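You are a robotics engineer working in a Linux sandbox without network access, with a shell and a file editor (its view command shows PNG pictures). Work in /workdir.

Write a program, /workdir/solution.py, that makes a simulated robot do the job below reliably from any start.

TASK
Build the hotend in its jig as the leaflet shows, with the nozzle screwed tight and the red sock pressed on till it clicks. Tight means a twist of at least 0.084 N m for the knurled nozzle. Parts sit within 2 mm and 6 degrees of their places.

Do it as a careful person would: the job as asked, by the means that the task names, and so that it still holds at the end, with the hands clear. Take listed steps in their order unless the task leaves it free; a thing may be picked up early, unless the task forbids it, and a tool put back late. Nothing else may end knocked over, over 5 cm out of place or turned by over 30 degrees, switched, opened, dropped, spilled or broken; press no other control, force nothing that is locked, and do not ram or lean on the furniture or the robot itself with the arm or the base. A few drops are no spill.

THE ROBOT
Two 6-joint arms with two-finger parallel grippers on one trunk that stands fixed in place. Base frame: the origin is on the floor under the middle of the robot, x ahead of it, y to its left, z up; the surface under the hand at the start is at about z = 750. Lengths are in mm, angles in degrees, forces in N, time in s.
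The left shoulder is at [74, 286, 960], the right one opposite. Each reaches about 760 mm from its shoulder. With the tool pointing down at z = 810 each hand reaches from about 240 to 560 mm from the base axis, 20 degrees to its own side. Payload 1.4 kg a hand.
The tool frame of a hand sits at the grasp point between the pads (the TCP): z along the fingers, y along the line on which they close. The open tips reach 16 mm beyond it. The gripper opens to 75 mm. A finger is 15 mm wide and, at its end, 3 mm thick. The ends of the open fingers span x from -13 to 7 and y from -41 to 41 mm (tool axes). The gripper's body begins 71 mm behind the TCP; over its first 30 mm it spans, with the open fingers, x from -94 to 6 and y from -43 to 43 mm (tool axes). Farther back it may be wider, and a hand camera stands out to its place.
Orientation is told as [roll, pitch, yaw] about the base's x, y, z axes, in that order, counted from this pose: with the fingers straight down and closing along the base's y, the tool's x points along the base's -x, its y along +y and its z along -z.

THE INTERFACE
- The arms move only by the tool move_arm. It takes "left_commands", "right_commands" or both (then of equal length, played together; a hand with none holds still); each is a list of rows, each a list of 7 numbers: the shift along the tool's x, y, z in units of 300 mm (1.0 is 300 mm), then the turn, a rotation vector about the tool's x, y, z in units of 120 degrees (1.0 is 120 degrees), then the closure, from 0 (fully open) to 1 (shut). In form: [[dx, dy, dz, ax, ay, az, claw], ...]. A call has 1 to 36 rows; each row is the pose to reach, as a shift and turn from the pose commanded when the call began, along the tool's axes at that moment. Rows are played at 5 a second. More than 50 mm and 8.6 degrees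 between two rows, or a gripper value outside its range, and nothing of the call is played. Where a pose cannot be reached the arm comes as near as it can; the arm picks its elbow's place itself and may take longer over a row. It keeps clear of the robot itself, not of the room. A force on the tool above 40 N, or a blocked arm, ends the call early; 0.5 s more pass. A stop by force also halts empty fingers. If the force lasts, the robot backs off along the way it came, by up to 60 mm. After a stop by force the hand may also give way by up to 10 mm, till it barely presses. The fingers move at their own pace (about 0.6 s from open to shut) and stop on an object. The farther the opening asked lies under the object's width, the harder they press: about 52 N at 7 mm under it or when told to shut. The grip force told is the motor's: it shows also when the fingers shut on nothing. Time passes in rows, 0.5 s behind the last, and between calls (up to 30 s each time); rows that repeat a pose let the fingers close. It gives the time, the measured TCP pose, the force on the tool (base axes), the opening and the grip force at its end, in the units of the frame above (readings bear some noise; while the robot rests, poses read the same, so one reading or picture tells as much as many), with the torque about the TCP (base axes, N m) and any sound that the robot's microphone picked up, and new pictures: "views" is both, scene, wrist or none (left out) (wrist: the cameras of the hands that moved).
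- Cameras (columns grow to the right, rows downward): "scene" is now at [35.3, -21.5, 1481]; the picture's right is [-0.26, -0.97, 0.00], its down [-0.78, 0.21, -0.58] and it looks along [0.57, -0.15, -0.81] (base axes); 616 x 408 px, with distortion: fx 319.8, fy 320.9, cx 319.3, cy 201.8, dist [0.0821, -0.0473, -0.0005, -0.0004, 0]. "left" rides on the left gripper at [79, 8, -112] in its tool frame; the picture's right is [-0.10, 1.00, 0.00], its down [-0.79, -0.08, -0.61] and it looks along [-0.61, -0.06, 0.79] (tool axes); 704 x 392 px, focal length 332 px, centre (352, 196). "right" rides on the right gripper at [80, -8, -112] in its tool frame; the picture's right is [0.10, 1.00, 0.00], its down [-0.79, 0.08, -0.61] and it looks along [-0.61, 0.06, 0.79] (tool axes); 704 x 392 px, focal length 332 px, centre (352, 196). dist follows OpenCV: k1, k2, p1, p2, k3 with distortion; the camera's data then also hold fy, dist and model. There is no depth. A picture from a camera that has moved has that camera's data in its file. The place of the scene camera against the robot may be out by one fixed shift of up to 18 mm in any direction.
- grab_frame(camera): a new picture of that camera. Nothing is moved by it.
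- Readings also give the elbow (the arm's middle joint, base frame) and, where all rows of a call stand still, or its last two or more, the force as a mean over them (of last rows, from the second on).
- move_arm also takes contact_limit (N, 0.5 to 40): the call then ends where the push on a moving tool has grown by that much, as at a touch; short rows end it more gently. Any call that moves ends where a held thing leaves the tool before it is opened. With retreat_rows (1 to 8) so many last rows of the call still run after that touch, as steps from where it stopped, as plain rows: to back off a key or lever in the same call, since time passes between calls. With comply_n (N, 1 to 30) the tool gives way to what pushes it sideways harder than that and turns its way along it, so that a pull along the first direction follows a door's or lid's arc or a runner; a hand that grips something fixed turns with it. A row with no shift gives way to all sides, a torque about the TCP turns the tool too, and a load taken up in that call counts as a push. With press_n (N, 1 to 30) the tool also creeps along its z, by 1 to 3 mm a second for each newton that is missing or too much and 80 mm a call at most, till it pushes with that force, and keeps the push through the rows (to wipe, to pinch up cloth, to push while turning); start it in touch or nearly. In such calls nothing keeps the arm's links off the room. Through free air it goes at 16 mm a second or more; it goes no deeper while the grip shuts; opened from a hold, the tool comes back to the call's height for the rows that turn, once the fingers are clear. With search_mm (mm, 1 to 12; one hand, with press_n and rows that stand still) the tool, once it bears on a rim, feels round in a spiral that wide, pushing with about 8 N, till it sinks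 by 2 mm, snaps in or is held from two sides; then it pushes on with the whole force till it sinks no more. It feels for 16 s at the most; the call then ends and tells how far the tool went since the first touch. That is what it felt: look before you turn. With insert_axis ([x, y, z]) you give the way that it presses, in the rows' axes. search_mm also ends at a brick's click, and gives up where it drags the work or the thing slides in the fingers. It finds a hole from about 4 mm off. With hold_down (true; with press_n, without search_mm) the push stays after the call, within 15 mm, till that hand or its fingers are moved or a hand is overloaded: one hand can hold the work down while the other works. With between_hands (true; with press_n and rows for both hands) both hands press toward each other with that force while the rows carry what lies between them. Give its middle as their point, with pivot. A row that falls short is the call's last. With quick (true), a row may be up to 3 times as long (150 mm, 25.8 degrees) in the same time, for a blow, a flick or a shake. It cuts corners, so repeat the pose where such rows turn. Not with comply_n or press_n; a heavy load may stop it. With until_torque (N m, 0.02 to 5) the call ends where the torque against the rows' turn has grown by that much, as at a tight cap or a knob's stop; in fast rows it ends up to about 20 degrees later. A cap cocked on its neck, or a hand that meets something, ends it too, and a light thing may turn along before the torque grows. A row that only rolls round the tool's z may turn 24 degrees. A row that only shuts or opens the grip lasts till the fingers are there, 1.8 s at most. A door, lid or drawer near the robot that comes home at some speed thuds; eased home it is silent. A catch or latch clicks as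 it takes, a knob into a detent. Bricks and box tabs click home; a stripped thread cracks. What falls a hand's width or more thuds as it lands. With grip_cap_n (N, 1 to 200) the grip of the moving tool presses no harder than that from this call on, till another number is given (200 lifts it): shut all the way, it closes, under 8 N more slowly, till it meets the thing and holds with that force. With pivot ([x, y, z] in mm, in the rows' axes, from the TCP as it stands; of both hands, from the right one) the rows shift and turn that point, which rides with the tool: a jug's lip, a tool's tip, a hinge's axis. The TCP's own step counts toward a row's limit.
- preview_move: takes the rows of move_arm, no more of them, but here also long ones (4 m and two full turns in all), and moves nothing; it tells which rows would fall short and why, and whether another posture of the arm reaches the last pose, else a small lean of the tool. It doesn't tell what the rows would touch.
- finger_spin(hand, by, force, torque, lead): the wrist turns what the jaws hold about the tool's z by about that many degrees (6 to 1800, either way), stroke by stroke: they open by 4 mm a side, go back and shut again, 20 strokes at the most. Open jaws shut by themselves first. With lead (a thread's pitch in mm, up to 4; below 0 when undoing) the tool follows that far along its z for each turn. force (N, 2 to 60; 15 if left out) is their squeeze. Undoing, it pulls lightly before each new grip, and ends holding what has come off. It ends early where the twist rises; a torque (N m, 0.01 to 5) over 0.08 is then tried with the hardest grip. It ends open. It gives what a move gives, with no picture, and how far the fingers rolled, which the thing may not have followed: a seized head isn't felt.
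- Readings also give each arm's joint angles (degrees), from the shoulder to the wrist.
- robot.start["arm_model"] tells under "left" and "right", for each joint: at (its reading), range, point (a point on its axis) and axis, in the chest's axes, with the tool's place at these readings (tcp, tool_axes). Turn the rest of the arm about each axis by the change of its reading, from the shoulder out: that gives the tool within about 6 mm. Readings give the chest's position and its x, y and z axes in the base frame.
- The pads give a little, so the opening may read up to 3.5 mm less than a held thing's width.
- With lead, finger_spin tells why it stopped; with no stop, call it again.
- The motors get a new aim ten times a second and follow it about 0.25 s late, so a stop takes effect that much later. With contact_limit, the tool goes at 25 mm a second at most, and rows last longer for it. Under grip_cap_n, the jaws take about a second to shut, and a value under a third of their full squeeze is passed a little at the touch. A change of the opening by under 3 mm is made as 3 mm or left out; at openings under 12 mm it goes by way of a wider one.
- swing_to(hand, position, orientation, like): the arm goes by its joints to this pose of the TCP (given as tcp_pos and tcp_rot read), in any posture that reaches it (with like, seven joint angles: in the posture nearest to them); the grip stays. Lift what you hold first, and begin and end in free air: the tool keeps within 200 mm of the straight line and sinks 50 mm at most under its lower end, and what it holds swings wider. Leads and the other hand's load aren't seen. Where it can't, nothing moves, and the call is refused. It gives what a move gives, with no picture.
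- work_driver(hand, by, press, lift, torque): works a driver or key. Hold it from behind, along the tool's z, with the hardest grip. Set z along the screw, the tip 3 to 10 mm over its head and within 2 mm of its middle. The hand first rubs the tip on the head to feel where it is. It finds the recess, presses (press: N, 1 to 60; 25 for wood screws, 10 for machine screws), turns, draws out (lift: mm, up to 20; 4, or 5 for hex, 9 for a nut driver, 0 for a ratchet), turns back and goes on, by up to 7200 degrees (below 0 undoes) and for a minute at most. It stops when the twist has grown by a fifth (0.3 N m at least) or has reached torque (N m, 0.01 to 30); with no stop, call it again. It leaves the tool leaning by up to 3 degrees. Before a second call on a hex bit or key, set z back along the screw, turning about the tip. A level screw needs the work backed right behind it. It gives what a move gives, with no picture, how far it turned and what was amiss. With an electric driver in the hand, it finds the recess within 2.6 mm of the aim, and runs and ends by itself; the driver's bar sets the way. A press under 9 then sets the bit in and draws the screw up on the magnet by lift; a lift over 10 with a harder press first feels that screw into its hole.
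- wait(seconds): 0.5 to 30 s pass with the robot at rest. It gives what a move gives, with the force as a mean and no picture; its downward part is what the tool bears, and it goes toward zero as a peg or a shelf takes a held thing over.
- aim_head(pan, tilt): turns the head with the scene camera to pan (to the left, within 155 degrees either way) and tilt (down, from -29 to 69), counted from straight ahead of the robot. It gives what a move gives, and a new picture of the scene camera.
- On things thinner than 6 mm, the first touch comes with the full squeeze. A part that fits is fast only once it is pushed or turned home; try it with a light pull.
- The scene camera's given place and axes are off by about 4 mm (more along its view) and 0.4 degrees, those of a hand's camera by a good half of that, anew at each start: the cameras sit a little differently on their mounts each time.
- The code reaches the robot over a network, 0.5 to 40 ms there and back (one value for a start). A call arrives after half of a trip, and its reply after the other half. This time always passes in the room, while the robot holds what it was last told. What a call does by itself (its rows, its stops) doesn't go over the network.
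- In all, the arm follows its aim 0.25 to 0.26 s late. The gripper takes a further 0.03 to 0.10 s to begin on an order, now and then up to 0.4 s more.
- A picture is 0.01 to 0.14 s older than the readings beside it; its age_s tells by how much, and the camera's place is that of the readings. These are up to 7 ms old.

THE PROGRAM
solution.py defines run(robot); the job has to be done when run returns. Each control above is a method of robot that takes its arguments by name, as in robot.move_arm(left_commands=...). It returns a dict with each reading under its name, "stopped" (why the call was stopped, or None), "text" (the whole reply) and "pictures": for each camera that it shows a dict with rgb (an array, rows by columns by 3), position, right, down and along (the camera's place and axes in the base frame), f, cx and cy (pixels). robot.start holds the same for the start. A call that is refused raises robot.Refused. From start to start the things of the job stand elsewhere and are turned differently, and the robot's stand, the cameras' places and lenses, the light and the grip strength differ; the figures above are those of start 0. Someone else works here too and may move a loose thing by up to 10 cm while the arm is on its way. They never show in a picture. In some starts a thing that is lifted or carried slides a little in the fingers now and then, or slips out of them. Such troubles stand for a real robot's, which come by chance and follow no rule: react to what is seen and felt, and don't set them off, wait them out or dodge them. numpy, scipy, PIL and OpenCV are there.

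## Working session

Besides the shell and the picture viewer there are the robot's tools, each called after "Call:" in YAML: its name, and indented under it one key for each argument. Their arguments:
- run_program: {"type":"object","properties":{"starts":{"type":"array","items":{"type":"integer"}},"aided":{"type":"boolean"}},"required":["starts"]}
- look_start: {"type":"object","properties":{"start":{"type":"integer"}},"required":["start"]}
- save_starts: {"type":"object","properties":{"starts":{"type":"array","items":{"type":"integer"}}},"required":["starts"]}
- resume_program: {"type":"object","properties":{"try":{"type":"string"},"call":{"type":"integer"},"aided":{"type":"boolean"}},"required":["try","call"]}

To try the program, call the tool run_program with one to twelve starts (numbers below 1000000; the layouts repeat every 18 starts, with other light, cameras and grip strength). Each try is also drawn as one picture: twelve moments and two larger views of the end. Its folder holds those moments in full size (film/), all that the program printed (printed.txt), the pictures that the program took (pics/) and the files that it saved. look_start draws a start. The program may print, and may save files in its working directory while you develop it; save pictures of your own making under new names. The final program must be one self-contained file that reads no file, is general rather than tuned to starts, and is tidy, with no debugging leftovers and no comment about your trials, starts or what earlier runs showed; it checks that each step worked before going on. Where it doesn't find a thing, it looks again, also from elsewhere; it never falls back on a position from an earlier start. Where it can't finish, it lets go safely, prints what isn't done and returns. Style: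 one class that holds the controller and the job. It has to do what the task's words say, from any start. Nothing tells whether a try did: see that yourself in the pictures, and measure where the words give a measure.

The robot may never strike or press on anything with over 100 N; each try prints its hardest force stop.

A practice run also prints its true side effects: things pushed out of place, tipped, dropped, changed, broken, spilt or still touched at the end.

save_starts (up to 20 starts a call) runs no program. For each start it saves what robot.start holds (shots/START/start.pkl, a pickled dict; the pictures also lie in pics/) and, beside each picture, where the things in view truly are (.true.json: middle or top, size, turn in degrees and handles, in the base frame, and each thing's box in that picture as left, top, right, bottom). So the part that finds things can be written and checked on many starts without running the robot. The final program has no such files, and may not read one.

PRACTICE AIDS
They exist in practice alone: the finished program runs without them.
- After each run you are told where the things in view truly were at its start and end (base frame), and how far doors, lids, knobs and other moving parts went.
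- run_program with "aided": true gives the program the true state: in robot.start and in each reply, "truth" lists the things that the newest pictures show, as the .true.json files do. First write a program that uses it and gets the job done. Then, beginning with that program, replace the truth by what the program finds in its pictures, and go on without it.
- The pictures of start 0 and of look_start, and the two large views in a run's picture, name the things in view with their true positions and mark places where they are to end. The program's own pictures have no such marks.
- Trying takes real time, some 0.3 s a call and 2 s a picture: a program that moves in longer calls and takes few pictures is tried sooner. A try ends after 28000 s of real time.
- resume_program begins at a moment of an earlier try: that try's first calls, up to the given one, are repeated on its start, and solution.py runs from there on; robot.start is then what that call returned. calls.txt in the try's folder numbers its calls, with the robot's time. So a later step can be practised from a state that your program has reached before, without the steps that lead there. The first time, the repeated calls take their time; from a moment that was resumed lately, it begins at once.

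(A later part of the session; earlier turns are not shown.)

View /workdir/v/a.png

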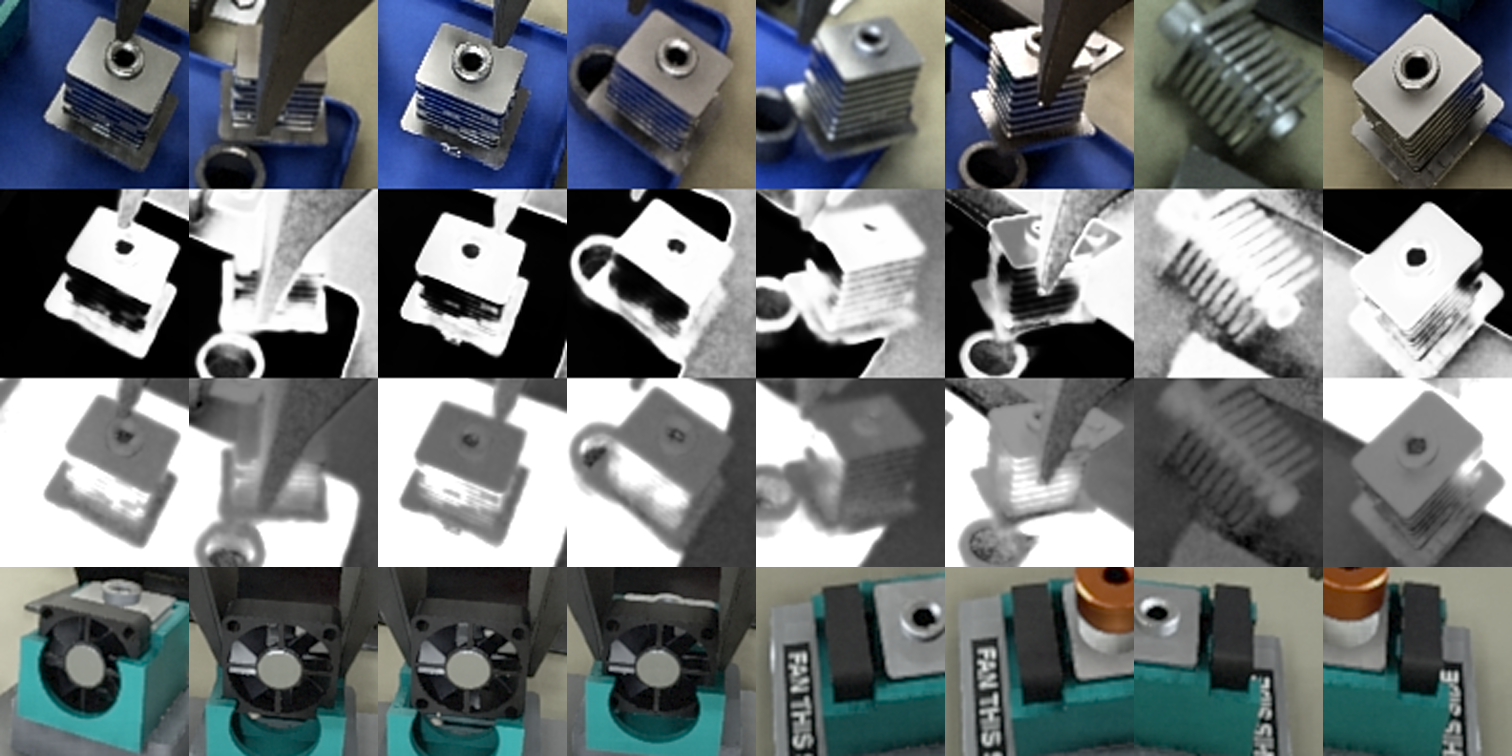

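```bash
cd /workdir && wc -l src/*.py && cat src/a_geo.py src/b_shapes.py
```

```text
  112 src/a_geo.py
   64 src/b_shapes.py
   70 src/c_arm.py
  132 src/d_sight.py
  153 src/e_belief.py
   91 src/e_search.py
   95 src/f_plan.py
  297 src/g_job.py
 1014 total
import cv2
import numpy as np
from scipy.spatial.transform import Rotation

X, Y, Z = np.eye(3)


def turn(axis, degrees):
    return Rotation.from_rotvec(np.asarray(axis, float) * np.radians(degrees)).as_matrix()


def rotvec(rotation):
    return Rotation.from_matrix(rotation).as_rotvec()


def frame(position=(0, 0, 0), rotation=np.eye(3)):
    pose = np.eye(4)
    pose[:3, :3], pose[:3, 3] = rotation, position
    return pose


def inverse(pose):
    return frame(-pose[:3, :3].T @ pose[:3, 3], pose[:3, :3].T)


def apply(pose, points):
    return np.asarray(points) @ pose[:3, :3].T + pose[:3, 3]


def shifted(pose, shift):
    return frame(pose[:3, 3] + shift, pose[:3, :3])


def nudged(pose, step):
    """The pose shifted by step[:3] and turned about its own origin by step[3:] (radians), in outer axes."""
    return frame(pose[:3, 3] + step[:3], Rotation.from_rotvec(step[3:]).as_matrix() @ pose[:3, :3])


def offset(pose, other):
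    """The step that nudges `other` into `pose`."""
    return np.r_[pose[:3, 3] - other[:3, 3], rotvec(pose[:3, :3] @ other[:3, :3].T)]


def unit(vectors):
    vectors = np.asarray(vectors, float)
    return vectors / np.maximum(np.linalg.norm(vectors, axis=-1, keepdims=True), 1e-9)


def circle(radius, z, y=0.0, count=24):
    angles = (np.arange(count) + 0.5) * 2 * np.pi / count
    radius = radius * 1.005
    return np.c_[radius * np.cos(angles), y + radius * np.sin(angles), np.full(count, z)]


def oblong(length, width, z, y=0.0, corner=0.0):
    if not corner:
        return np.array([[a * length / 2, y + b * width / 2, z] for a, b in ((1, 1), (-1, 1), (-1, -1), (1, -1))])
    angles = np.radians([0, 30, 60, 90])
    centres = oblong(length - 2 * corner, width - 2 * corner, z, y)
    return np.array([centre + corner * np.array([np.cos(a + k * np.pi / 2), np.sin(a + k * np.pi / 2), 0])
                     for k, centre in enumerate(centres) for a in angles])


def capped(*loops):
    """The loops of a solid: those given, with both ends closed."""
    return [np.broadcast_to(loops[0].mean(0), loops[0].shape), *loops, np.broadcast_to(loops[-1].mean(0), loops[0].shape)]


def slab(length, width, low, high, y=0.0, corner=0.0):
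    return capped(oblong(length, width, low, y, corner), oblong(length, width, high, y, corner))


def lathe(*profile, y=0.0, count=24):
    return [circle(radius, z, y, count) for radius, z in profile]


class Shape:
    """A body made of skins, each a (material, loops) pair with quadrangles between its successive loops."""

    def __init__(self, *skins):
        self.skins, triangles, materials, edges, normals = skins, [], [], [], []
        for material, loops in skins:
            here = np.array(loops, float)
            ahead = np.roll(here, -1, 1)
            a, b, c, d = here[:-1], ahead[:-1], ahead[1:], here[1:]
            normal = unit(np.cross(c - a, d - b))
            both = np.concatenate([np.stack([a, b, c], 2), np.stack([a, c, d], 2)]).reshape(-1, 3, 3)
            both = both[np.linalg.norm(np.cross(both[:, 1] - both[:, 0], both[:, 2] - both[:, 0]), axis=1) > 1e-6]
            triangles.append(both)
            materials += [material] * len(both)
            before = np.concatenate([-normal[:1], normal])
            after = np.concatenate([normal, -normal[-1:]])
            edges += [np.stack([here, ahead], 2), np.stack([a, d], 2)]
            normals += [np.stack([before, after], 2), np.stack([np.roll(normal, 1, 1), normal], 2)]
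        self.triangles, self.materials = np.concatenate(triangles), np.array(materials)
        edges, normals = (np.concatenate([part.reshape(-1, 2, 3) for part in parts]) for parts in (edges, normals))
        bend = (normals[:, 0] * normals[:, 1]).sum(1)
        real = (np.linalg.norm(edges[:, 1] - edges[:, 0], axis=1) > 1e-6) & (bend < 0.9999)
        self.edges, self.normals, self.sharp = edges[real], normals[real], bend[real] < 0.8
        self.corners = np.unique(self.triangles.reshape(-1, 3).round(2), axis=0)


def cast(triangles, rays):
    """Depth and index of the first triangle (camera frame) met by each ray (x, y, 1)."""
    a, b, c = triangles.transpose(1, 0, 2)
    sides = np.stack([np.cross(b, c), np.cross(c, a), np.cross(a, b)])
    volume = (a * sides[0]).sum(1)
    sides = (sides / np.where(np.abs(volume) < 1e-9, 1e-9, volume)[:, None]).transpose(0, 2, 1)
    u, v, w = np.float32(rays) @ np.float32(sides)
    nearness = (u + v + w) * (np.minimum(np.minimum(u, v), w) >= 0)
    index = nearness.argmax(1)
    return 1 / np.maximum(nearness[np.arange(len(rays)), index], 1e-6), index
from a_geo import *

METAL, GREY, BLACK, TEAL, WHITE, COPPER, BRASS, RED, BLUE, PLAIN = range(10)


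def moved(loops, x, y=0.0):
    return [loop + [x, y, 0] for loop in loops]


def on_edge(loops):
    return [loop[:, [0, 2, 1]] for loop in loops]


def tube(outer, inner, low, high):
    return lathe((outer, low), (outer, high), (inner, high), (inner, low))


def cut_wall(height, gap, front, back, half=18.5, radius=12.5, centre=16.7):
    """A wall of the shroud, with its round opening that is cut through to the top."""
    start = np.arcsin(gap / 2 / radius)
    inner = [(radius * np.sin(a), centre + radius * np.cos(a)) for a in np.linspace(start, 2 * np.pi - start, 17)]
    inner = [(gap / 2, height), *inner, (-gap / 2, height)]
    outer = [(half, height)] * 4 + [(half, 0)] * 5 + [(0, 0)] + [(-half, 0)] * 5 + [(-half, height)] * 4
    return capped(*[np.array([[x, front, z], [u, front, w], [u, back, w], [x, back, z]])
                    for (x, z), (u, w) in zip(inner, outer)])


def fingers(width):
    cuts = ((16, 5.6, -7.2, 2.6, 0.1), (-10.7, 5.65, -29.8, 7.37, 0.83), (-42, 6.1, -58.7, 20, 3), (-62, 6.1, -90, 27, 3))
    return Shape(*[(PLAIN, capped(*[np.array([[edge, side * width / 2, z], [back, side * (width / 2 + inner), z],
                                              [back, side * (width / 2 + inner + 2), z],
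                                              [edge, side * (width / 2 + outer), z]])
                                    for z, edge, back, outer, inner in cuts])) for side in (1, -1)],
                 (PLAIN, moved(slab(100, 104, -80, -62), -44)))


# Each shape stands on z = 0, the way up that it has in the hotend, with the fan's side toward -y.
SHAPES = {
    'jig': Shape(
        (GREY, slab(90, 70, 1.3, 15.5)), (GREY, slab(30, 5, 30, 45, 27.3)), (PLAIN, slab(58, 8.7, 15, 15.6, -27.3)),
        (GREY, [oblong(length, width, z, 7.8, corner) for length, width, z, corner in (
            (50.2, 44.2, 15.5, 2.5), (50.2, 44.2, 30.7, 2.5), (36.8, 31.5, 30.7, 0.3), (36.8, 31.5, 28, 0.3), (1, 1, 28, 0.3))]),
        (BLACK, lathe((8, 28.05), (0, 28.05), y=7.8))),
    'tray': Shape(
        (BLUE, [oblong(319.4 - 2 * inset, 95.6 - 2 * inset, z, 0, 7 - inset) for inset, z in (
            (0, 0.8), (0, 8.4), (0.3, 9.1), (0.9, 9.6), (1.6, 9.6), (2.2, 9.1), (2.5, 8.4), (2.5, 4))] + [oblong(1, 1, 4, 0, 0.3)]),
        (PLAIN, moved(tube(11, 8.1, 4, 16.2), 125)), (PLAIN, moved(tube(9.1, 6.5, 4, 8.2), -80, 18)),
        (PLAIN, moved(tube(6.2, 3.5, 4, 26), -108, -18)),
        (PLAIN, moved([oblong(36.6, 16.2, 4), oblong(36.6, 16.2, 10.3), oblong(31.7, 11.4, 10.3), oblong(31.7, 11.4, 4)], 5))),
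    'cooler': Shape(
        (METAL, lathe((0, 0), (6.5, 0), (6.5, 12.6))), (METAL, slab(36, 30, 12.6, 15, 0, 1.75)),
        *[(METAL, slab(28, 22, 42.5 - 3.62 * k, 44.6 - 3.62 * k, 0, 1.75)) for k in range(8)], (PLAIN, slab(22, 16, 15, 43.6)),
        (METAL, lathe((5.7, 44.6), (5.7, 47.6), (2.8, 47.6))), (PLAIN, lathe((2.8, 47.6), (2.8, 44.7), (0, 44.7)))),
    'shroud': Shape(
        (TEAL, cut_wall(26.8, 14.5, 17.9, 21)), (TEAL, cut_wall(26.8, 14.5, -7.6, -4.3)), (TEAL, cut_wall(22.8, 21.7, -21, -17.8)),
        *[(TEAL, moved(slab(4.2, 22.2, 0, 26.8, 6.8), 16.4 * side)) for side in (1, -1)],
        *[(TEAL, moved(slab(3.2, 10.2, 0, 22.8, -12.7), 16.9 * side)) for side in (1, -1)], (TEAL, slab(30.6, 10.2, 0, 2.8, -12.7))),
    'fan': Shape((BLACK, on_edge(slab(30, 30, -5, 5, 15, 3))), (METAL, on_edge(lathe((5.8, -5.1), (0, -5.1), y=15)))),
    'ring': Shape((WHITE, lathe((5.9, 0), (9, 0), (9, 9.9), (5.9, 9.9))), (PLAIN, lathe((5.9, 9.9), (5.9, 0)))),
    'core': Shape((COPPER, lathe((3.6, 0), (5.5, 0), (5.5, 4), (10, 4), (10, 15.7), (3.6, 15.7))), (PLAIN, lathe((3.6, 15.7), (3.6, 0)))),
    'nozzle': Shape((METAL, lathe((0, 0), (2.6, 0), (2.6, 30.1))),
                    (BRASS, lathe((2.6, 30.1), (6.45, 30.1), (6.45, 38.5), (2.9, 38.5), (2.9, 40.6), (0.5, 44), (0, 44)))),
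    'sock': Shape((RED, lathe((10.2, 0), (13, 0), (13, 21.8), (4, 21.8))), (PLAIN, lathe((4, 21.8), (4, 19), (10.2, 19), (10.2, 0)))),
}
```

```bash
cd /workdir && cat src/c_arm.py src/d_sight.py
```

```text
from a_geo import *

DOWN = np.diag([-1.0, 1.0, -1.0])
SIDES = {'left': -1, 'right': 1}
JOINT_RANGE = np.radians([[-148, -88, 23, -88, 2, -118], [173, 118, 175, 88, 178, 118]])
SHOULDER_OUT, UPPER_ARM, FOREARM, WRIST_DROP = 20.0, 264.0, np.array([245.0, 0.0, 60.0]), 74.0
TCP_FROM_WRIST = np.array([44.0, 0.0, 166.0])
LINK_WEIGHTS = np.array([12.8, 9.8, 4.4, 3.9, 7.8])
# How far a joint stays behind its command when it moves up and down, and the slack behind its sensor.
LAG_UP, LAG_DOWN = np.radians([[0.27, 0.6, 0.5, 0.3, 0.33, 0.4], [0.27, 0.9, 0.52, 0.42, 0.35, 0.38]])
STIFFNESS = np.array([80, 80, 80, 10, 10, 10])
FLEX = np.array([0, 0, 0, 0.08, 0.08, 0])
SLACK = np.radians([0.12, 0, 0, 0, 0.03, 0.06])


def spins(axis, angles):
    """Rotation matrices about one axis, for angles of any shape (radians)."""
    cross = np.cross(np.eye(3), axis)
    angles = np.asarray(angles)[..., None, None]
    return np.eye(3) + np.sin(angles) * cross + (1 - np.cos(angles)) * (cross @ cross)


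def links(hand, joints):
    """The tool's pose, and a point on and the direction of each joint's axis, against the arm's stand."""
    side = SIDES[hand]
    heading = spins(Z, side * joints[0])
    upper, fore, wrist = heading @ spins(Y, np.cumsum(joints[1:4]) - np.radians([0, 90, 180]))
    tool = wrist @ spins(X, -side * (joints[4] - np.pi / 2)) @ spins(Z, -side * joints[5]) @ DOWN
    points = np.cumsum([0 * X, heading @ X * SHOULDER_OUT, upper @ Z * UPPER_ARM, fore @ FOREARM,
                        -wrist @ Z * WRIST_DROP, 0 * X], 0)
    axes = np.array([side * Z, *[heading @ Y] * 3, -side * wrist @ X, side * tool @ Z])
    return frame(points[5] + tool @ TCP_FROM_WRIST, tool), points, axes


def solve(hand, poses):
    """Joint angles for tool poses against the arm's stand; the elbow comes out straight for those too far off."""
    wrist = poses[..., :3, 3] - poses[..., :3, :3] @ TCP_FROM_WRIST
    heading = np.arctan2(wrist[..., 1], wrist[..., 0])
    rest = spins(Z, -heading) @ poses[..., :3, :3] @ DOWN
    lean = np.arctan2(rest[..., 0, 2], rest[..., 2, 2])
    roll = -np.arcsin(np.clip(rest[..., 1, 2], -1, 1))
    twist = np.arctan2(rest[..., 1, 0], rest[..., 1, 1])
    out = np.hypot(wrist[..., 0], wrist[..., 1]) - SHOULDER_OUT + WRIST_DROP * np.sin(lean)
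    up = wrist[..., 2] + WRIST_DROP * np.cos(lean)
    length = np.linalg.norm(FOREARM)
    bend = np.arccos(np.clip((out ** 2 + up ** 2 - UPPER_ARM ** 2 - length ** 2) / (2 * UPPER_ARM * length), -1, 1))
    shoulder = np.arctan2(out, up) - np.arctan2(length * np.sin(bend), UPPER_ARM + length * np.cos(bend))
    elbow = bend + np.arctan2(FOREARM[2], FOREARM[0])
    side = SIDES[hand]
    return np.stack([side * heading, shoulder, elbow, lean + np.pi - shoulder - elbow, np.pi / 2 - side * roll,
                     -side * twist], -1)


def leeway(joints):
    """Degrees left to the nearest end of a joint's range."""
    return np.degrees(np.minimum(joints - JOINT_RANGE[0], JOINT_RANGE[1] - joints).min(-1))


def gravity_load(hand, joints):
    """The torque (N m) with which the arm's weight loads each joint."""
    tool, points, axes = links(hand, joints)
    centres = np.r_[(points[1:4] + points[2:5]) / 2, points[5:], [apply(tool, [-44, 0, -100])]]
    levers = np.einsum('jmk,jk->jm', np.cross(centres - points[:, None], -Z), axes) / 1000
    return np.triu(levers, -1) @ LINK_WEIGHTS


def give(hand, joints, point, force):
    """How far the joints' aims must lie beyond their places for a point (against the stand) to push with a force."""
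    _, points, axes = links(hand, joints)
    return np.cross(axes, point - points) @ force / 1000 / STIFFNESS
from b_shapes import *
from numpy.lib.stride_tricks import sliding_window_view

PAD = 48
# Per material: mean and spread of log(R/G), log(B/G) and log brightness, against the bench top.
COLOURS = {
    METAL: ((-0.05, 0.19, -0.1), (0.08, 0.1, 0.7)), GREY: ((-0.06, 0.2, -0.55), (0.07, 0.08, 0.5)),
    BLACK: ((-0.05, 0.2, -1.5), (0.15, 0.22, 0.45)), TEAL: ((-1.1, 0.17, -0.7), (0.42, 0.15, 0.8)),
    WHITE: ((-0.04, 0.21, 0.5), (0.08, 0.1, 0.35)), COPPER: ((0.6, -0.3, -0.7), (0.22, 0.25, 0.9)),
    BRASS: ((0.3, -0.75, -0.8), (0.17, 0.33, 1.0)), RED: ((1.3, 0.22, -0.5), (0.4, 0.18, 0.7)),
    BLUE: ((-0.42, 0.85, -0.4), (0.2, 0.25, 0.6)),
}


class View:
    """A picture of a hand camera, prepared for matching shapes to it. Poses here are in the camera's frame."""

    def __init__(self, picture, white):
        self.rgb = picture['rgb'].astype(np.float32)
        self.focal, self.centre = picture['f'], np.array([picture['cx'], picture['cy']]) - 0.5
        self.size = np.array(self.rgb.shape[1::-1])
        self.tones = np.sqrt(self.rgb * np.float32(110 / white) + 25) * 20
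        smooth = cv2.GaussianBlur(self.tones, (0, 0), 0.7)
        across, down = cv2.Sobel(smooth, -1, 1, 0) / 8, cv2.Sobel(smooth, -1, 0, 1) / 8
        xx, xy, yy = (np.einsum('ijk,ijk->ij', a, b) for a, b in ((across, across), (across, down), (down, down)))
        maps = [(xx - yy) / (xx + yy + 50), 2 * xy / (xx + yy + 50)]
        logs = np.log((cv2.GaussianBlur(self.rgb, (0, 0), 0.7) / white).astype(np.float32) + 0.08)
        self.colour = logs @ np.float32([[1, 0, 1 / 3], [-1, -1, 1 / 3], [0, 1, 1 / 3]])
        for material in range(PLAIN):
            mean, spread = np.float32(COLOURS[material])
            distance = np.square((self.colour - mean) / spread) @ np.ones(3, np.float32)
            maps.append(1 / (1 + np.square(distance / 5)))
        self.maps = np.pad(np.array(maps), ((0, 0), (PAD, PAD), (PAD, PAD)))

    def project(self, points):
        return points[..., :2] / np.maximum(points[..., 2:], 1) * self.focal + self.centre

    def rays(self, pixels):
        return np.c_[(pixels - self.centre) / self.focal, np.ones(len(pixels))]

    def outline(self, shape, pose, others, count=320):
        """Points on the shape's visible edges, the edges' directions, the materials on either side, and the
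        share of the edges that is neither hidden by other shapes nor outside the picture."""
        edges, normals = apply(pose, shape.edges), shape.normals @ pose[:3, :3].T
        facing = (normals * edges[:, :1]).sum(2)
        drawn = np.flatnonzero((shape.sharp | (facing.prod(1) < 0)) & (edges[..., 2].min(1) > 20))
        ends = self.project(edges[drawn])
        lengths = np.linalg.norm(ends[:, 1] - ends[:, 0], axis=1)
        spacing = max(1.5, lengths.sum() / (2 * count))
        places = np.arange(spacing / 2, lengths.sum(), spacing)
        k = np.searchsorted(np.cumsum(lengths), places)
        along = shape.edges[drawn[k], 1] - shape.edges[drawn[k], 0]
        points = shape.edges[drawn[k], 1] - along * ((np.cumsum(lengths)[k] - places) / lengths[k])[:, None]
        seen = apply(pose, points)
        pixels, across = self.project(seen), unit(ends[k, 1] - ends[k, 0])[:, ::-1] * [1, -1]
        triangles = apply(pose, shape.triangles)
        depth, hit = (a.reshape(2, -1) for a in cast(triangles, self.rays(np.r_[pixels + across * 0.05, pixels - across * 0.05])))
        planes = unit(np.cross(triangles[:, 1] - triangles[:, 0], triangles[:, 2] - triangles[:, 0]))[hit]
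        sides = np.where(depth < 1e5, shape.materials[hit], -1)
        good = (depth.min(0) > seen[:, 2] - 0.3) & ((np.abs(depth[0] - depth[1]) > 0.8) | (sides[0] != sides[1])
                                                    | (np.abs((planes[0] * planes[1]).sum(1)) < 0.85))
        total = max(good.sum(), 1)
        good &= ((pixels > 3) & (pixels < self.size - 4)).all(1)
        for other, where in others:
            corners = self.project(apply(where, other.corners))
            near = np.flatnonzero(good & ((pixels > corners.min(0)) & (pixels < corners.max(0))).all(1))
            if len(near):
                good[near] = cast(apply(where, other.triangles), self.rays(pixels[near]))[0] > seen[near, 2] - 1
        return points[good], unit(along[good]), sides.T[good], good.sum() / total

    def trace(self, outline, pose):
        """Where an outline's points lie in the camera frame and in the picture, and the edges' normals there."""
        seen = apply(pose, outline[0])
        pixels = self.project(seen)
        return seen, pixels, unit(self.project(seen + outline[1] @ pose[:3, :3].T * 0.1) - pixels)[:, ::-1] * [1, -1]

    def template(self, outline, pose):
        """Map index, pixel and weight of all that should be seen of an outline: edges and colours beside them."""
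        _, pixels, across = self.trace(outline, pose)
        sides, count = outline[2], len(pixels)
        own = np.where(sides < 0, sides[:, ::-1], sides)
        weight = np.where(own == PLAIN, 0, np.where(sides < 0, -0.5, 0.5))
        return (np.r_[np.zeros(count, int), np.ones(count, int), 2 + own.T.ravel() % PLAIN],
                np.r_[pixels, pixels, pixels + 1.8 * across, pixels - 1.8 * across],
                np.r_[across[:, 0] ** 2 - across[:, 1] ** 2, 2 * across.prod(1), weight.T.ravel()] / count)

    def slide(self, outline, pose, reach):
        """The best match when the pose is slid across the picture by up to `reach` pixels."""
        index, pixels, weight = self.template(outline, pose)
        reach = int(np.clip(reach, 1, PAD))
        corner = np.clip(np.round(pixels).astype(int) + PAD - reach, 0, self.size + 2 * (PAD - reach) - 1)
        windows = sliding_window_view(self.maps, (2 * reach + 1,) * 2, (1, 2))[index, corner[:, 1], corner[:, 0]]
        scores = np.tensordot(weight.astype(np.float32), windows, 1)
        shift = np.array(np.unravel_index(scores.argmax(), scores.shape))[::-1] - reach
        middle = pixels.mean(0)
        before, after = unit(self.rays(np.array([middle, middle + shift])))
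        return scores.max(), Rotation.from_rotvec(np.cross(before, after)).as_matrix()

    def nearest_edges(self, pixels, across, spread):
        """Distance along the normals to the likeliest edge, and how clear that edge is (0 to 1)."""
        steps = np.arange(-int(2 * spread) - 3, int(2 * spread) + 3.1, 0.5)
        profile = 0
        for aside in (-1, 0, 1):
            grid = np.float32((pixels + aside * across[:, ::-1] * [1, -1])[:, None] + steps[:, None] * across[:, None])
            profile = profile + cv2.remap(self.tones, grid, None, cv2.INTER_CUBIC, borderMode=cv2.BORDER_REPLICATE) / 3
        slope = np.linalg.norm(profile[:, 2:] - profile[:, :-2], axis=2)
        before, here, after = slope[:, :-2], slope[:, 1:-1], slope[:, 2:]
        places = steps[2:-2] + 0.5 * np.clip((after - before) / np.maximum(2 * (2 * here - before - after), 1e-6), -0.5, 0.5)
        clear = (here >= before) * (here > after) * here ** 2 / (here ** 2 + 10 ** 2)
        pick = np.arange(len(pixels)), (clear * np.exp(-0.5 * (places / spread) ** 2)).argmax(1)
        return places[pick], clear[pick]

    def misfit(self, outline, pose, spread):
        """How an outline's points move across their edges as the pose is nudged, how far they lie from the
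        picture's edges, and how clear those are."""
        seen, pixels, across = self.trace(outline, pose)
        slope = np.c_[across, -(across * seen[:, :2] / seen[:, 2:]).sum(1)] * self.focal / seen[:, 2:]
        return np.c_[slope, np.cross(seen - pose[:3, 3], slope)], *self.nearest_edges(pixels, across, spread)


def refine(sights, pose, expected, certainty, spreads):
    """Draw a pose onto the edges in one or more (view, outline) pairs. Also gives the edges' evidence as normal
    equations for a further nudge, and the share of the outlines that was met."""
    for spread in spreads:
        jacobian, distance, clear = map(np.concatenate, zip(*[view.misfit(outline, pose, spread) for view, outline in sights]))
        miss, pull = distance, certainty @ offset(expected, pose)
        for _ in range(3):
            weighted = jacobian.T * (clear / (1 + (miss / (0.8 * spread)) ** 2) ** 2 * 0.4 / spread ** 2)
            step = np.linalg.solve(weighted @ jacobian + certainty, weighted @ distance + pull)
            miss = distance - jacobian @ step
        pose = nudged(pose, step)
    return pose, weighted @ jacobian, weighted @ miss, np.mean(clear * np.exp(-0.5 * (miss / 0.6) ** 2))
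```

```bash
cd /workdir && cat src/e_belief.py src/e_search.py
```

```text
from c_arm import *
from d_sight import *
from scipy.linalg import block_diag

DEGREE = np.pi / 180


def spread(x, y, z, roll, pitch, yaw, axes=np.eye(3)):
    """Covariance of a pose, from standard deviations (mm, degrees) along and about the given axes."""
    root = block_diag(axes, axes * DEGREE) * [x, y, z, roll, pitch, yaw]
    return root @ root.T


class Belief:
    """A Kalman filter over the arms' errors and the poses of things. A thing's pose is held against its
    parent: the room (None), a hand or another thing."""

    def __init__(self, stands):
        self.values, self.parents, self.covariance = {}, {}, np.zeros((0, 0))
        self.joints, self.slack, self.flex = {}, dict.fromkeys(stands, np.zeros(6)), dict.fromkeys(stands, np.zeros(6))
        for hand, stand in stands.items():
            self.put((hand, 'stand'), stand, spread(2, 2, 1.5, 0.35, 0.35, 0))
            self.put((hand, 'offset'), np.zeros(6), np.diag(np.radians([0.7, 1.2, 1.2, 2, 2, 2]) ** 2))
            self.put((hand, 'sag'), np.radians([0, 0, -0.1, 1, 0.5, 0]), np.diag(np.radians([0, 0.15, 0.15, 0.5, 1, 0]) ** 2))

    def slot(self, key):
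        return 6 * list(self.values).index(key) + np.arange(6)

    def put(self, key, value, covariance, parent=None):
        if key not in self.values:
            self.covariance = np.pad(self.covariance, (0, 6))
        self.values[key], self.parents[key] = value, parent
        self.covariance[self.slot(key)] = self.covariance[:, self.slot(key)] = 0
        self.loosen(key, covariance)

    def loosen(self, key, covariance):
        self.covariance[np.ix_(self.slot(key), self.slot(key))] += covariance

    def arm_read(self, hand, joints):
        """Note new joint readings. The play in the joints is forgotten as far as they have moved."""
        key, full = (hand, 'play'), np.radians([0.05, 0.08, 0.08, 0.22, 0.22, 0.2]) ** 2
        if key not in self.values:
            self.put(key, np.zeros(6), np.diag(full))
        else:
            keep = np.exp(-np.abs(joints - self.joints[hand]) / (3 * DEGREE))
            self.values[key] = self.values[key] * keep
            self.covariance[self.slot(key)] *= keep[:, None]
            self.covariance[:, self.slot(key)] *= keep
            self.loosen(key, np.diag(full * (1 - keep ** 2)))
            self.slack[hand] = np.clip(self.slack[hand] + self.joints[hand] - joints, -SLACK, SLACK)
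        self.joints[hand] = joints

    def joint_error(self, hand, joints, values):
        return values[hand, 'offset'] + values[hand, 'play'] + values[hand, 'sag'] * gravity_load(hand, joints)

    def joints_for(self, hand, poses):
        """The joint readings (slack aside) at which the tool would truly be at these poses."""
        joints = solve(hand, inverse(self.values[hand, 'stand']) @ poses)
        return joints - self.joint_error(hand, joints if joints.ndim == 1 else self.joints[hand], self.values)

    def pose(self, key, values=None):
        """Where a hand's tool, a camera or a thing truly is."""
        values = values or self.values
        if key is None:
            return np.eye(4)
        if key in SIDES:
            joints = self.joints[key] + self.slack[key] + self.flex[key] + self.joint_error(key, self.joints[key], values)
            return values[key, 'stand'] @ links(key, joints)[0]
        return self.pose(self.parents[key], values) @ values[key]

    def chain(self, key):
        if key in SIDES:
            return [(key, error) for error in ('stand', 'offset', 'sag', 'play')]
        return [] if key is None else [key] + self.chain(self.parents[key])

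    def relative(self, key, base):
        """A pose against another, its Jacobian and its covariance."""
        def pose(values):
            return inverse(self.pose(base, values)) @ self.pose(key, values)

        here, jacobian = pose(self.values), np.zeros((6, len(self.covariance)))
        for entry in set(self.chain(key)) ^ set(self.chain(base)):
            for column, step in zip(self.slot(entry), np.eye(6) * 1e-4):
                jacobian[:, column] = offset(pose({**self.values, entry: self.stepped(entry, step)}), here) / 1e-4
        return here, jacobian, jacobian @ self.covariance @ jacobian.T

    def stepped(self, key, step):
        value = self.values[key]
        return nudged(value, step) if value.ndim == 2 else value + step

    def learn(self, key, base, measured, evidence):
        """Take in a measurement of one pose against another, with its information matrix."""
        first, total = dict(self.values), np.zeros(len(self.covariance))
        for _ in range(2):
            here, jacobian, covariance = self.relative(key, base)
            gain = self.covariance @ jacobian.T @ np.linalg.solve(np.eye(6) + evidence @ covariance, evidence)
            total = gain @ (offset(measured, here) + jacobian @ total)
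            self.values = first
            self.values = {entry: self.stepped(entry, total[self.slot(entry)]) for entry in first}
        self.covariance = self.covariance - gain @ jacobian @ self.covariance
        self.covariance = (self.covariance + self.covariance.T) / 2


def match(view, shape, expected, covariance, others, tries=24):
    """The best fit of a shape near its expected pose: (score, pose, information, share in sight)."""
    outline = view.outline(shape, expected, others)
    if len(outline[0]) < 20 or outline[3] < 0.25:
        return 0.0, expected, np.zeros((6, 6)), outline[3]
    centre = apply(expected, shape.corners.mean(0))
    sideways = np.linalg.svd(centre[None])[2][1:]
    lever = np.c_[sideways, np.cross(centre - expected[:3, 3], sideways)]
    lateral = lever @ covariance @ lever.T
    reach = 3 * np.sqrt(np.linalg.eigvalsh(lateral)[-1]) * view.focal / centre[2] + 2
    rest = covariance - covariance @ lever.T @ np.linalg.solve(lateral + np.eye(2) * 1e-3, lever @ covariance)
    sizes, axes = np.linalg.eigh(rest)
    steps = np.random.default_rng(0).normal(size=(tries, 6)) * np.sqrt(np.abs(sizes)) @ axes.T * 1.3
    guesses = []
    for step in [np.zeros(6), *steps]:
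        pose = nudged(expected, step)
        score, shift = view.slide(outline, pose, reach)
        guesses.append((score, frame(rotation=shift) @ pose))
    certainty, fits = np.linalg.inv(covariance + spread(*[0.05] * 6)), []
    for _, pose in sorted(guesses, key=lambda guess: -guess[0])[:4]:
        pose, _, _, met = refine([(view, outline)], pose, expected, certainty, (2, 1.5, 1, 1))
        away = offset(pose, expected)
        fits.append((met - 0.003 * away @ certainty @ away, pose))
    pose = max(fits, key=lambda fit: fit[0])[1]
    outline = view.outline(shape, pose, others)
    if len(outline[0]) < 20:
        return 0.0, expected, np.zeros((6, 6)), outline[3]
    pose, evidence, pull, met = refine([(view, outline)], pose, expected, certainty, (1, 0.8, 0.7, 0.7))
    evidence = evidence + np.linalg.inv(spread(*[100] * 6))
    measured = nudged(pose, np.linalg.solve(evidence, pull))
    ray = np.linalg.svd(centre[None])[2].T
    floor = spread(0.1 * centre[2] ** 2 / view.focal / np.ptp(shape.corners, axis=0).max() + 0.001 * centre[2], 0.1, 0.1, 0.15, 0.3, 0.3, ray)
    return met, measured, np.linalg.inv(np.linalg.inv(evidence) + floor), outline[3]


def match_fingers(views, expected, covariance):
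    """The tool's pose against its camera and the information on it, from the fingers' silhouettes."""
    sights = []
    for view in views:
        points, along, sides, _ = view.outline(view.fingers, expected, [], 400)
        rim = (sides.min(1) < 0) & (points[:, 2] > -38)
        sights.append((view, (points[rim], along[rim], sides[rim])))
    certainty, fits = np.linalg.inv(covariance), []
    for depth in np.arange(-12, 12.1, 1.5):
        for view, outline in sights:
            pose = shifted(expected, Z * depth)
            pose = frame(rotation=view.slide(outline, pose, 12)[1]) @ pose
            fits.append(refine(sights, pose, expected, certainty, (2, 1.5, 1, 0.7, 0.7)))
    pose, evidence, pull, _ = max(fits, key=lambda fit: fit[3])
    return nudged(pose, np.linalg.solve(evidence, pull)), np.linalg.inv(np.linalg.inv(evidence) + spread(*[0.15] * 6))
from e_belief import *
from collections import namedtuple

BENCH = 750.0
AREA = np.stack(np.meshgrid(np.arange(200, 680, 2.5), np.arange(-520, 440, 2.5), [BENCH]), -1)[:, :, 0]
# material: what marks a thing out, at `centre`, over about `radius`. rests: the turns about x and y in which it can lie.
Looks = namedtuple('Looks', 'material centre radius rests')
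LOOKS = {
    'tray': Looks(BLUE, (0, 0, 5), 45, [(0, 0)]),
    'jig': Looks(GREY, (0, 0, 18), 38, [(0, 0)]),
    'cooler': Looks(METAL, (0, 0, 28), 17, [(0, 0), (97.5, 0), (0, 97.5)]),
    'shroud': Looks(TEAL, (0, 0, 13), 19, [(0, 0), (90, 0), (-90, 0), (0, 90), (0, -90), (180, 0)]),
    'fan': Looks(BLACK, (0, 0, 15), 13, [(0, 0), (90, 0), (-90, 0)]),
    'ring': Looks(WHITE, (0, 0, 5), 9, [(0, 0), (0, 90)]),
    'core': Looks(COPPER, (0, 0, 9), 9, [(0, 0), (0, 25), (0, 90), (0, 180)]),
    'nozzle': Looks(BRASS, (0, 0, 35), 6, [(0, 0), (0, 82.5), (0, 98)]),
    'sock': Looks(RED, (0, 0, 11), 13, [(0, 0), (0, 90), (0, 180)]),
}
ROUND = ('ring', 'core', 'nozzle', 'sock')
Fit = namedtuple('Fit', 'score rest seen evidence')


def upright(position, yaw=0.0):
    return frame(position, turn(Z, yaw))


def resting(name, rest, step):
    """The poses, `step` degrees apart, in which a thing lies that way with its centre over the origin."""
    rotation = turn(X, rest[0]) @ turn(Y, rest[1])
    pose = frame(-np.r_[rotation[:2] @ LOOKS[name].centre, (SHAPES[name].corners @ rotation[2]).min()], rotation)
    span = step if name in ROUND and rest[1] % 180 == 0 else 360
    return [upright(0 * Z, yaw) @ pose for yaw in np.arange(0, span, step)]


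def rest_spread(name, across, yaw):
    return spread(across, across, 0.2, 0.1, 0.1, yaw) if name in ('jig', 'tray') else spread(across, across, 1.5, 4, 4, yaw)


def patches(view, name, others, allowed, count):
    """The allowed places of the bench at which a thing's colour stands out most, the best first."""
    material, centre, radius, _ = LOOKS[name]
    colour = np.sqrt(view.maps[2 + material, PAD:-PAD, PAD:-PAD])
    for shape, pose in others:
        for triangle in view.project(apply(pose, shape.triangles[shape.materials != BLUE])):
            cv2.fillConvexPoly(colour, np.int32(triangle), 0)
    places = AREA + Z * min(centre[2], 20)
    seen = apply(view.room, places)
    flat = cv2.remap(colour, np.float32(view.project(seen)), None, cv2.INTER_LINEAR)
    inner, outer = (cv2.GaussianBlur(flat, (0, 0), share * radius / 2.5) for share in (0.55, 1.6))
    strength = (inner - 0.8 * outer) * allowed * (np.linalg.norm(seen, axis=2) < 280 + 8 * radius)
    found = []
    while strength.max() > max([0.05] + [0.3 * peak for peak, _ in found]) and len(found) < count:
        found.append((strength.max(), places.reshape(-1, 3)[strength.argmax()]))
        strength[np.linalg.norm(places - found[-1][1], axis=2) < 1.3 * radius + 4] = 0
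    return [place for _, place in found]


def rate(view, shape, pose, covariance, others, tries=12):
    """Fit a shape near a pose in the room. The score counts both its edges and its colours."""
    expected, axes = view.room @ pose, block_diag(*[view.room[:3, :3]] * 2)
    lever = np.eye(6)
    lever[:3, 3:] = np.cross(np.eye(3), view.room[:3, 3] - expected[:3, 3])
    met, seen, evidence, share = match(view, shape, expected, axes @ covariance @ axes.T + lever @ view.doubt @ lever.T, others, tries)
    outline = view.outline(shape, seen, others)
    if not met or len(outline[0]) < 20:
        return Fit(0.0, pose, seen, evidence)
    return Fit((met + view.slide(outline, seen, 1)[0]) / 2 * min(1, 0.6 + 0.6 * share), pose, seen, evidence)


def search(view, name, shape, places, others, floor):
    """Fits of a thing lying in any of its ways about some places, the best first. `floor` tells a place's height."""
    _, centre, radius, rests = LOOKS[name]
    eye, guesses = inverse(view.room)[:3, 3], []

    def lying(pose, through):
        spot = eye + (through - eye) * (floor(through) + apply(pose, centre)[2] - eye[2]) / (through - eye)[2]
        return shifted(pose, [*spot[:2], floor(spot)])

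    for place in places:
        reach = (0.5 * radius + 5) * view.focal / apply(view.room, place)[2] * (2.5 if name == 'tray' else 1)
        for rest in rests:
            tried = []
            for pose in resting(name, rest, 5 if name == 'tray' else 15):
                expected = view.room @ lying(pose, place)
                outline = view.outline(shape, expected, others, 100)
                if outline[3] > 0.4 and len(outline[0]) > 20:
                    score, shift = view.slide(outline, expected, reach)
                    tried.append((score, lying(pose, apply(inverse(view.room), shift @ apply(expected, centre)))))
            guesses += sorted(tried, key=lambda guess: -guess[0])[:3]
    guesses.sort(key=lambda guess: -guess[0])
    return sorted([rate(view, shape, pose, rest_spread(name, 2, 6), others) for _, pose in guesses[:6]], key=lambda fit: -fit.score)
```

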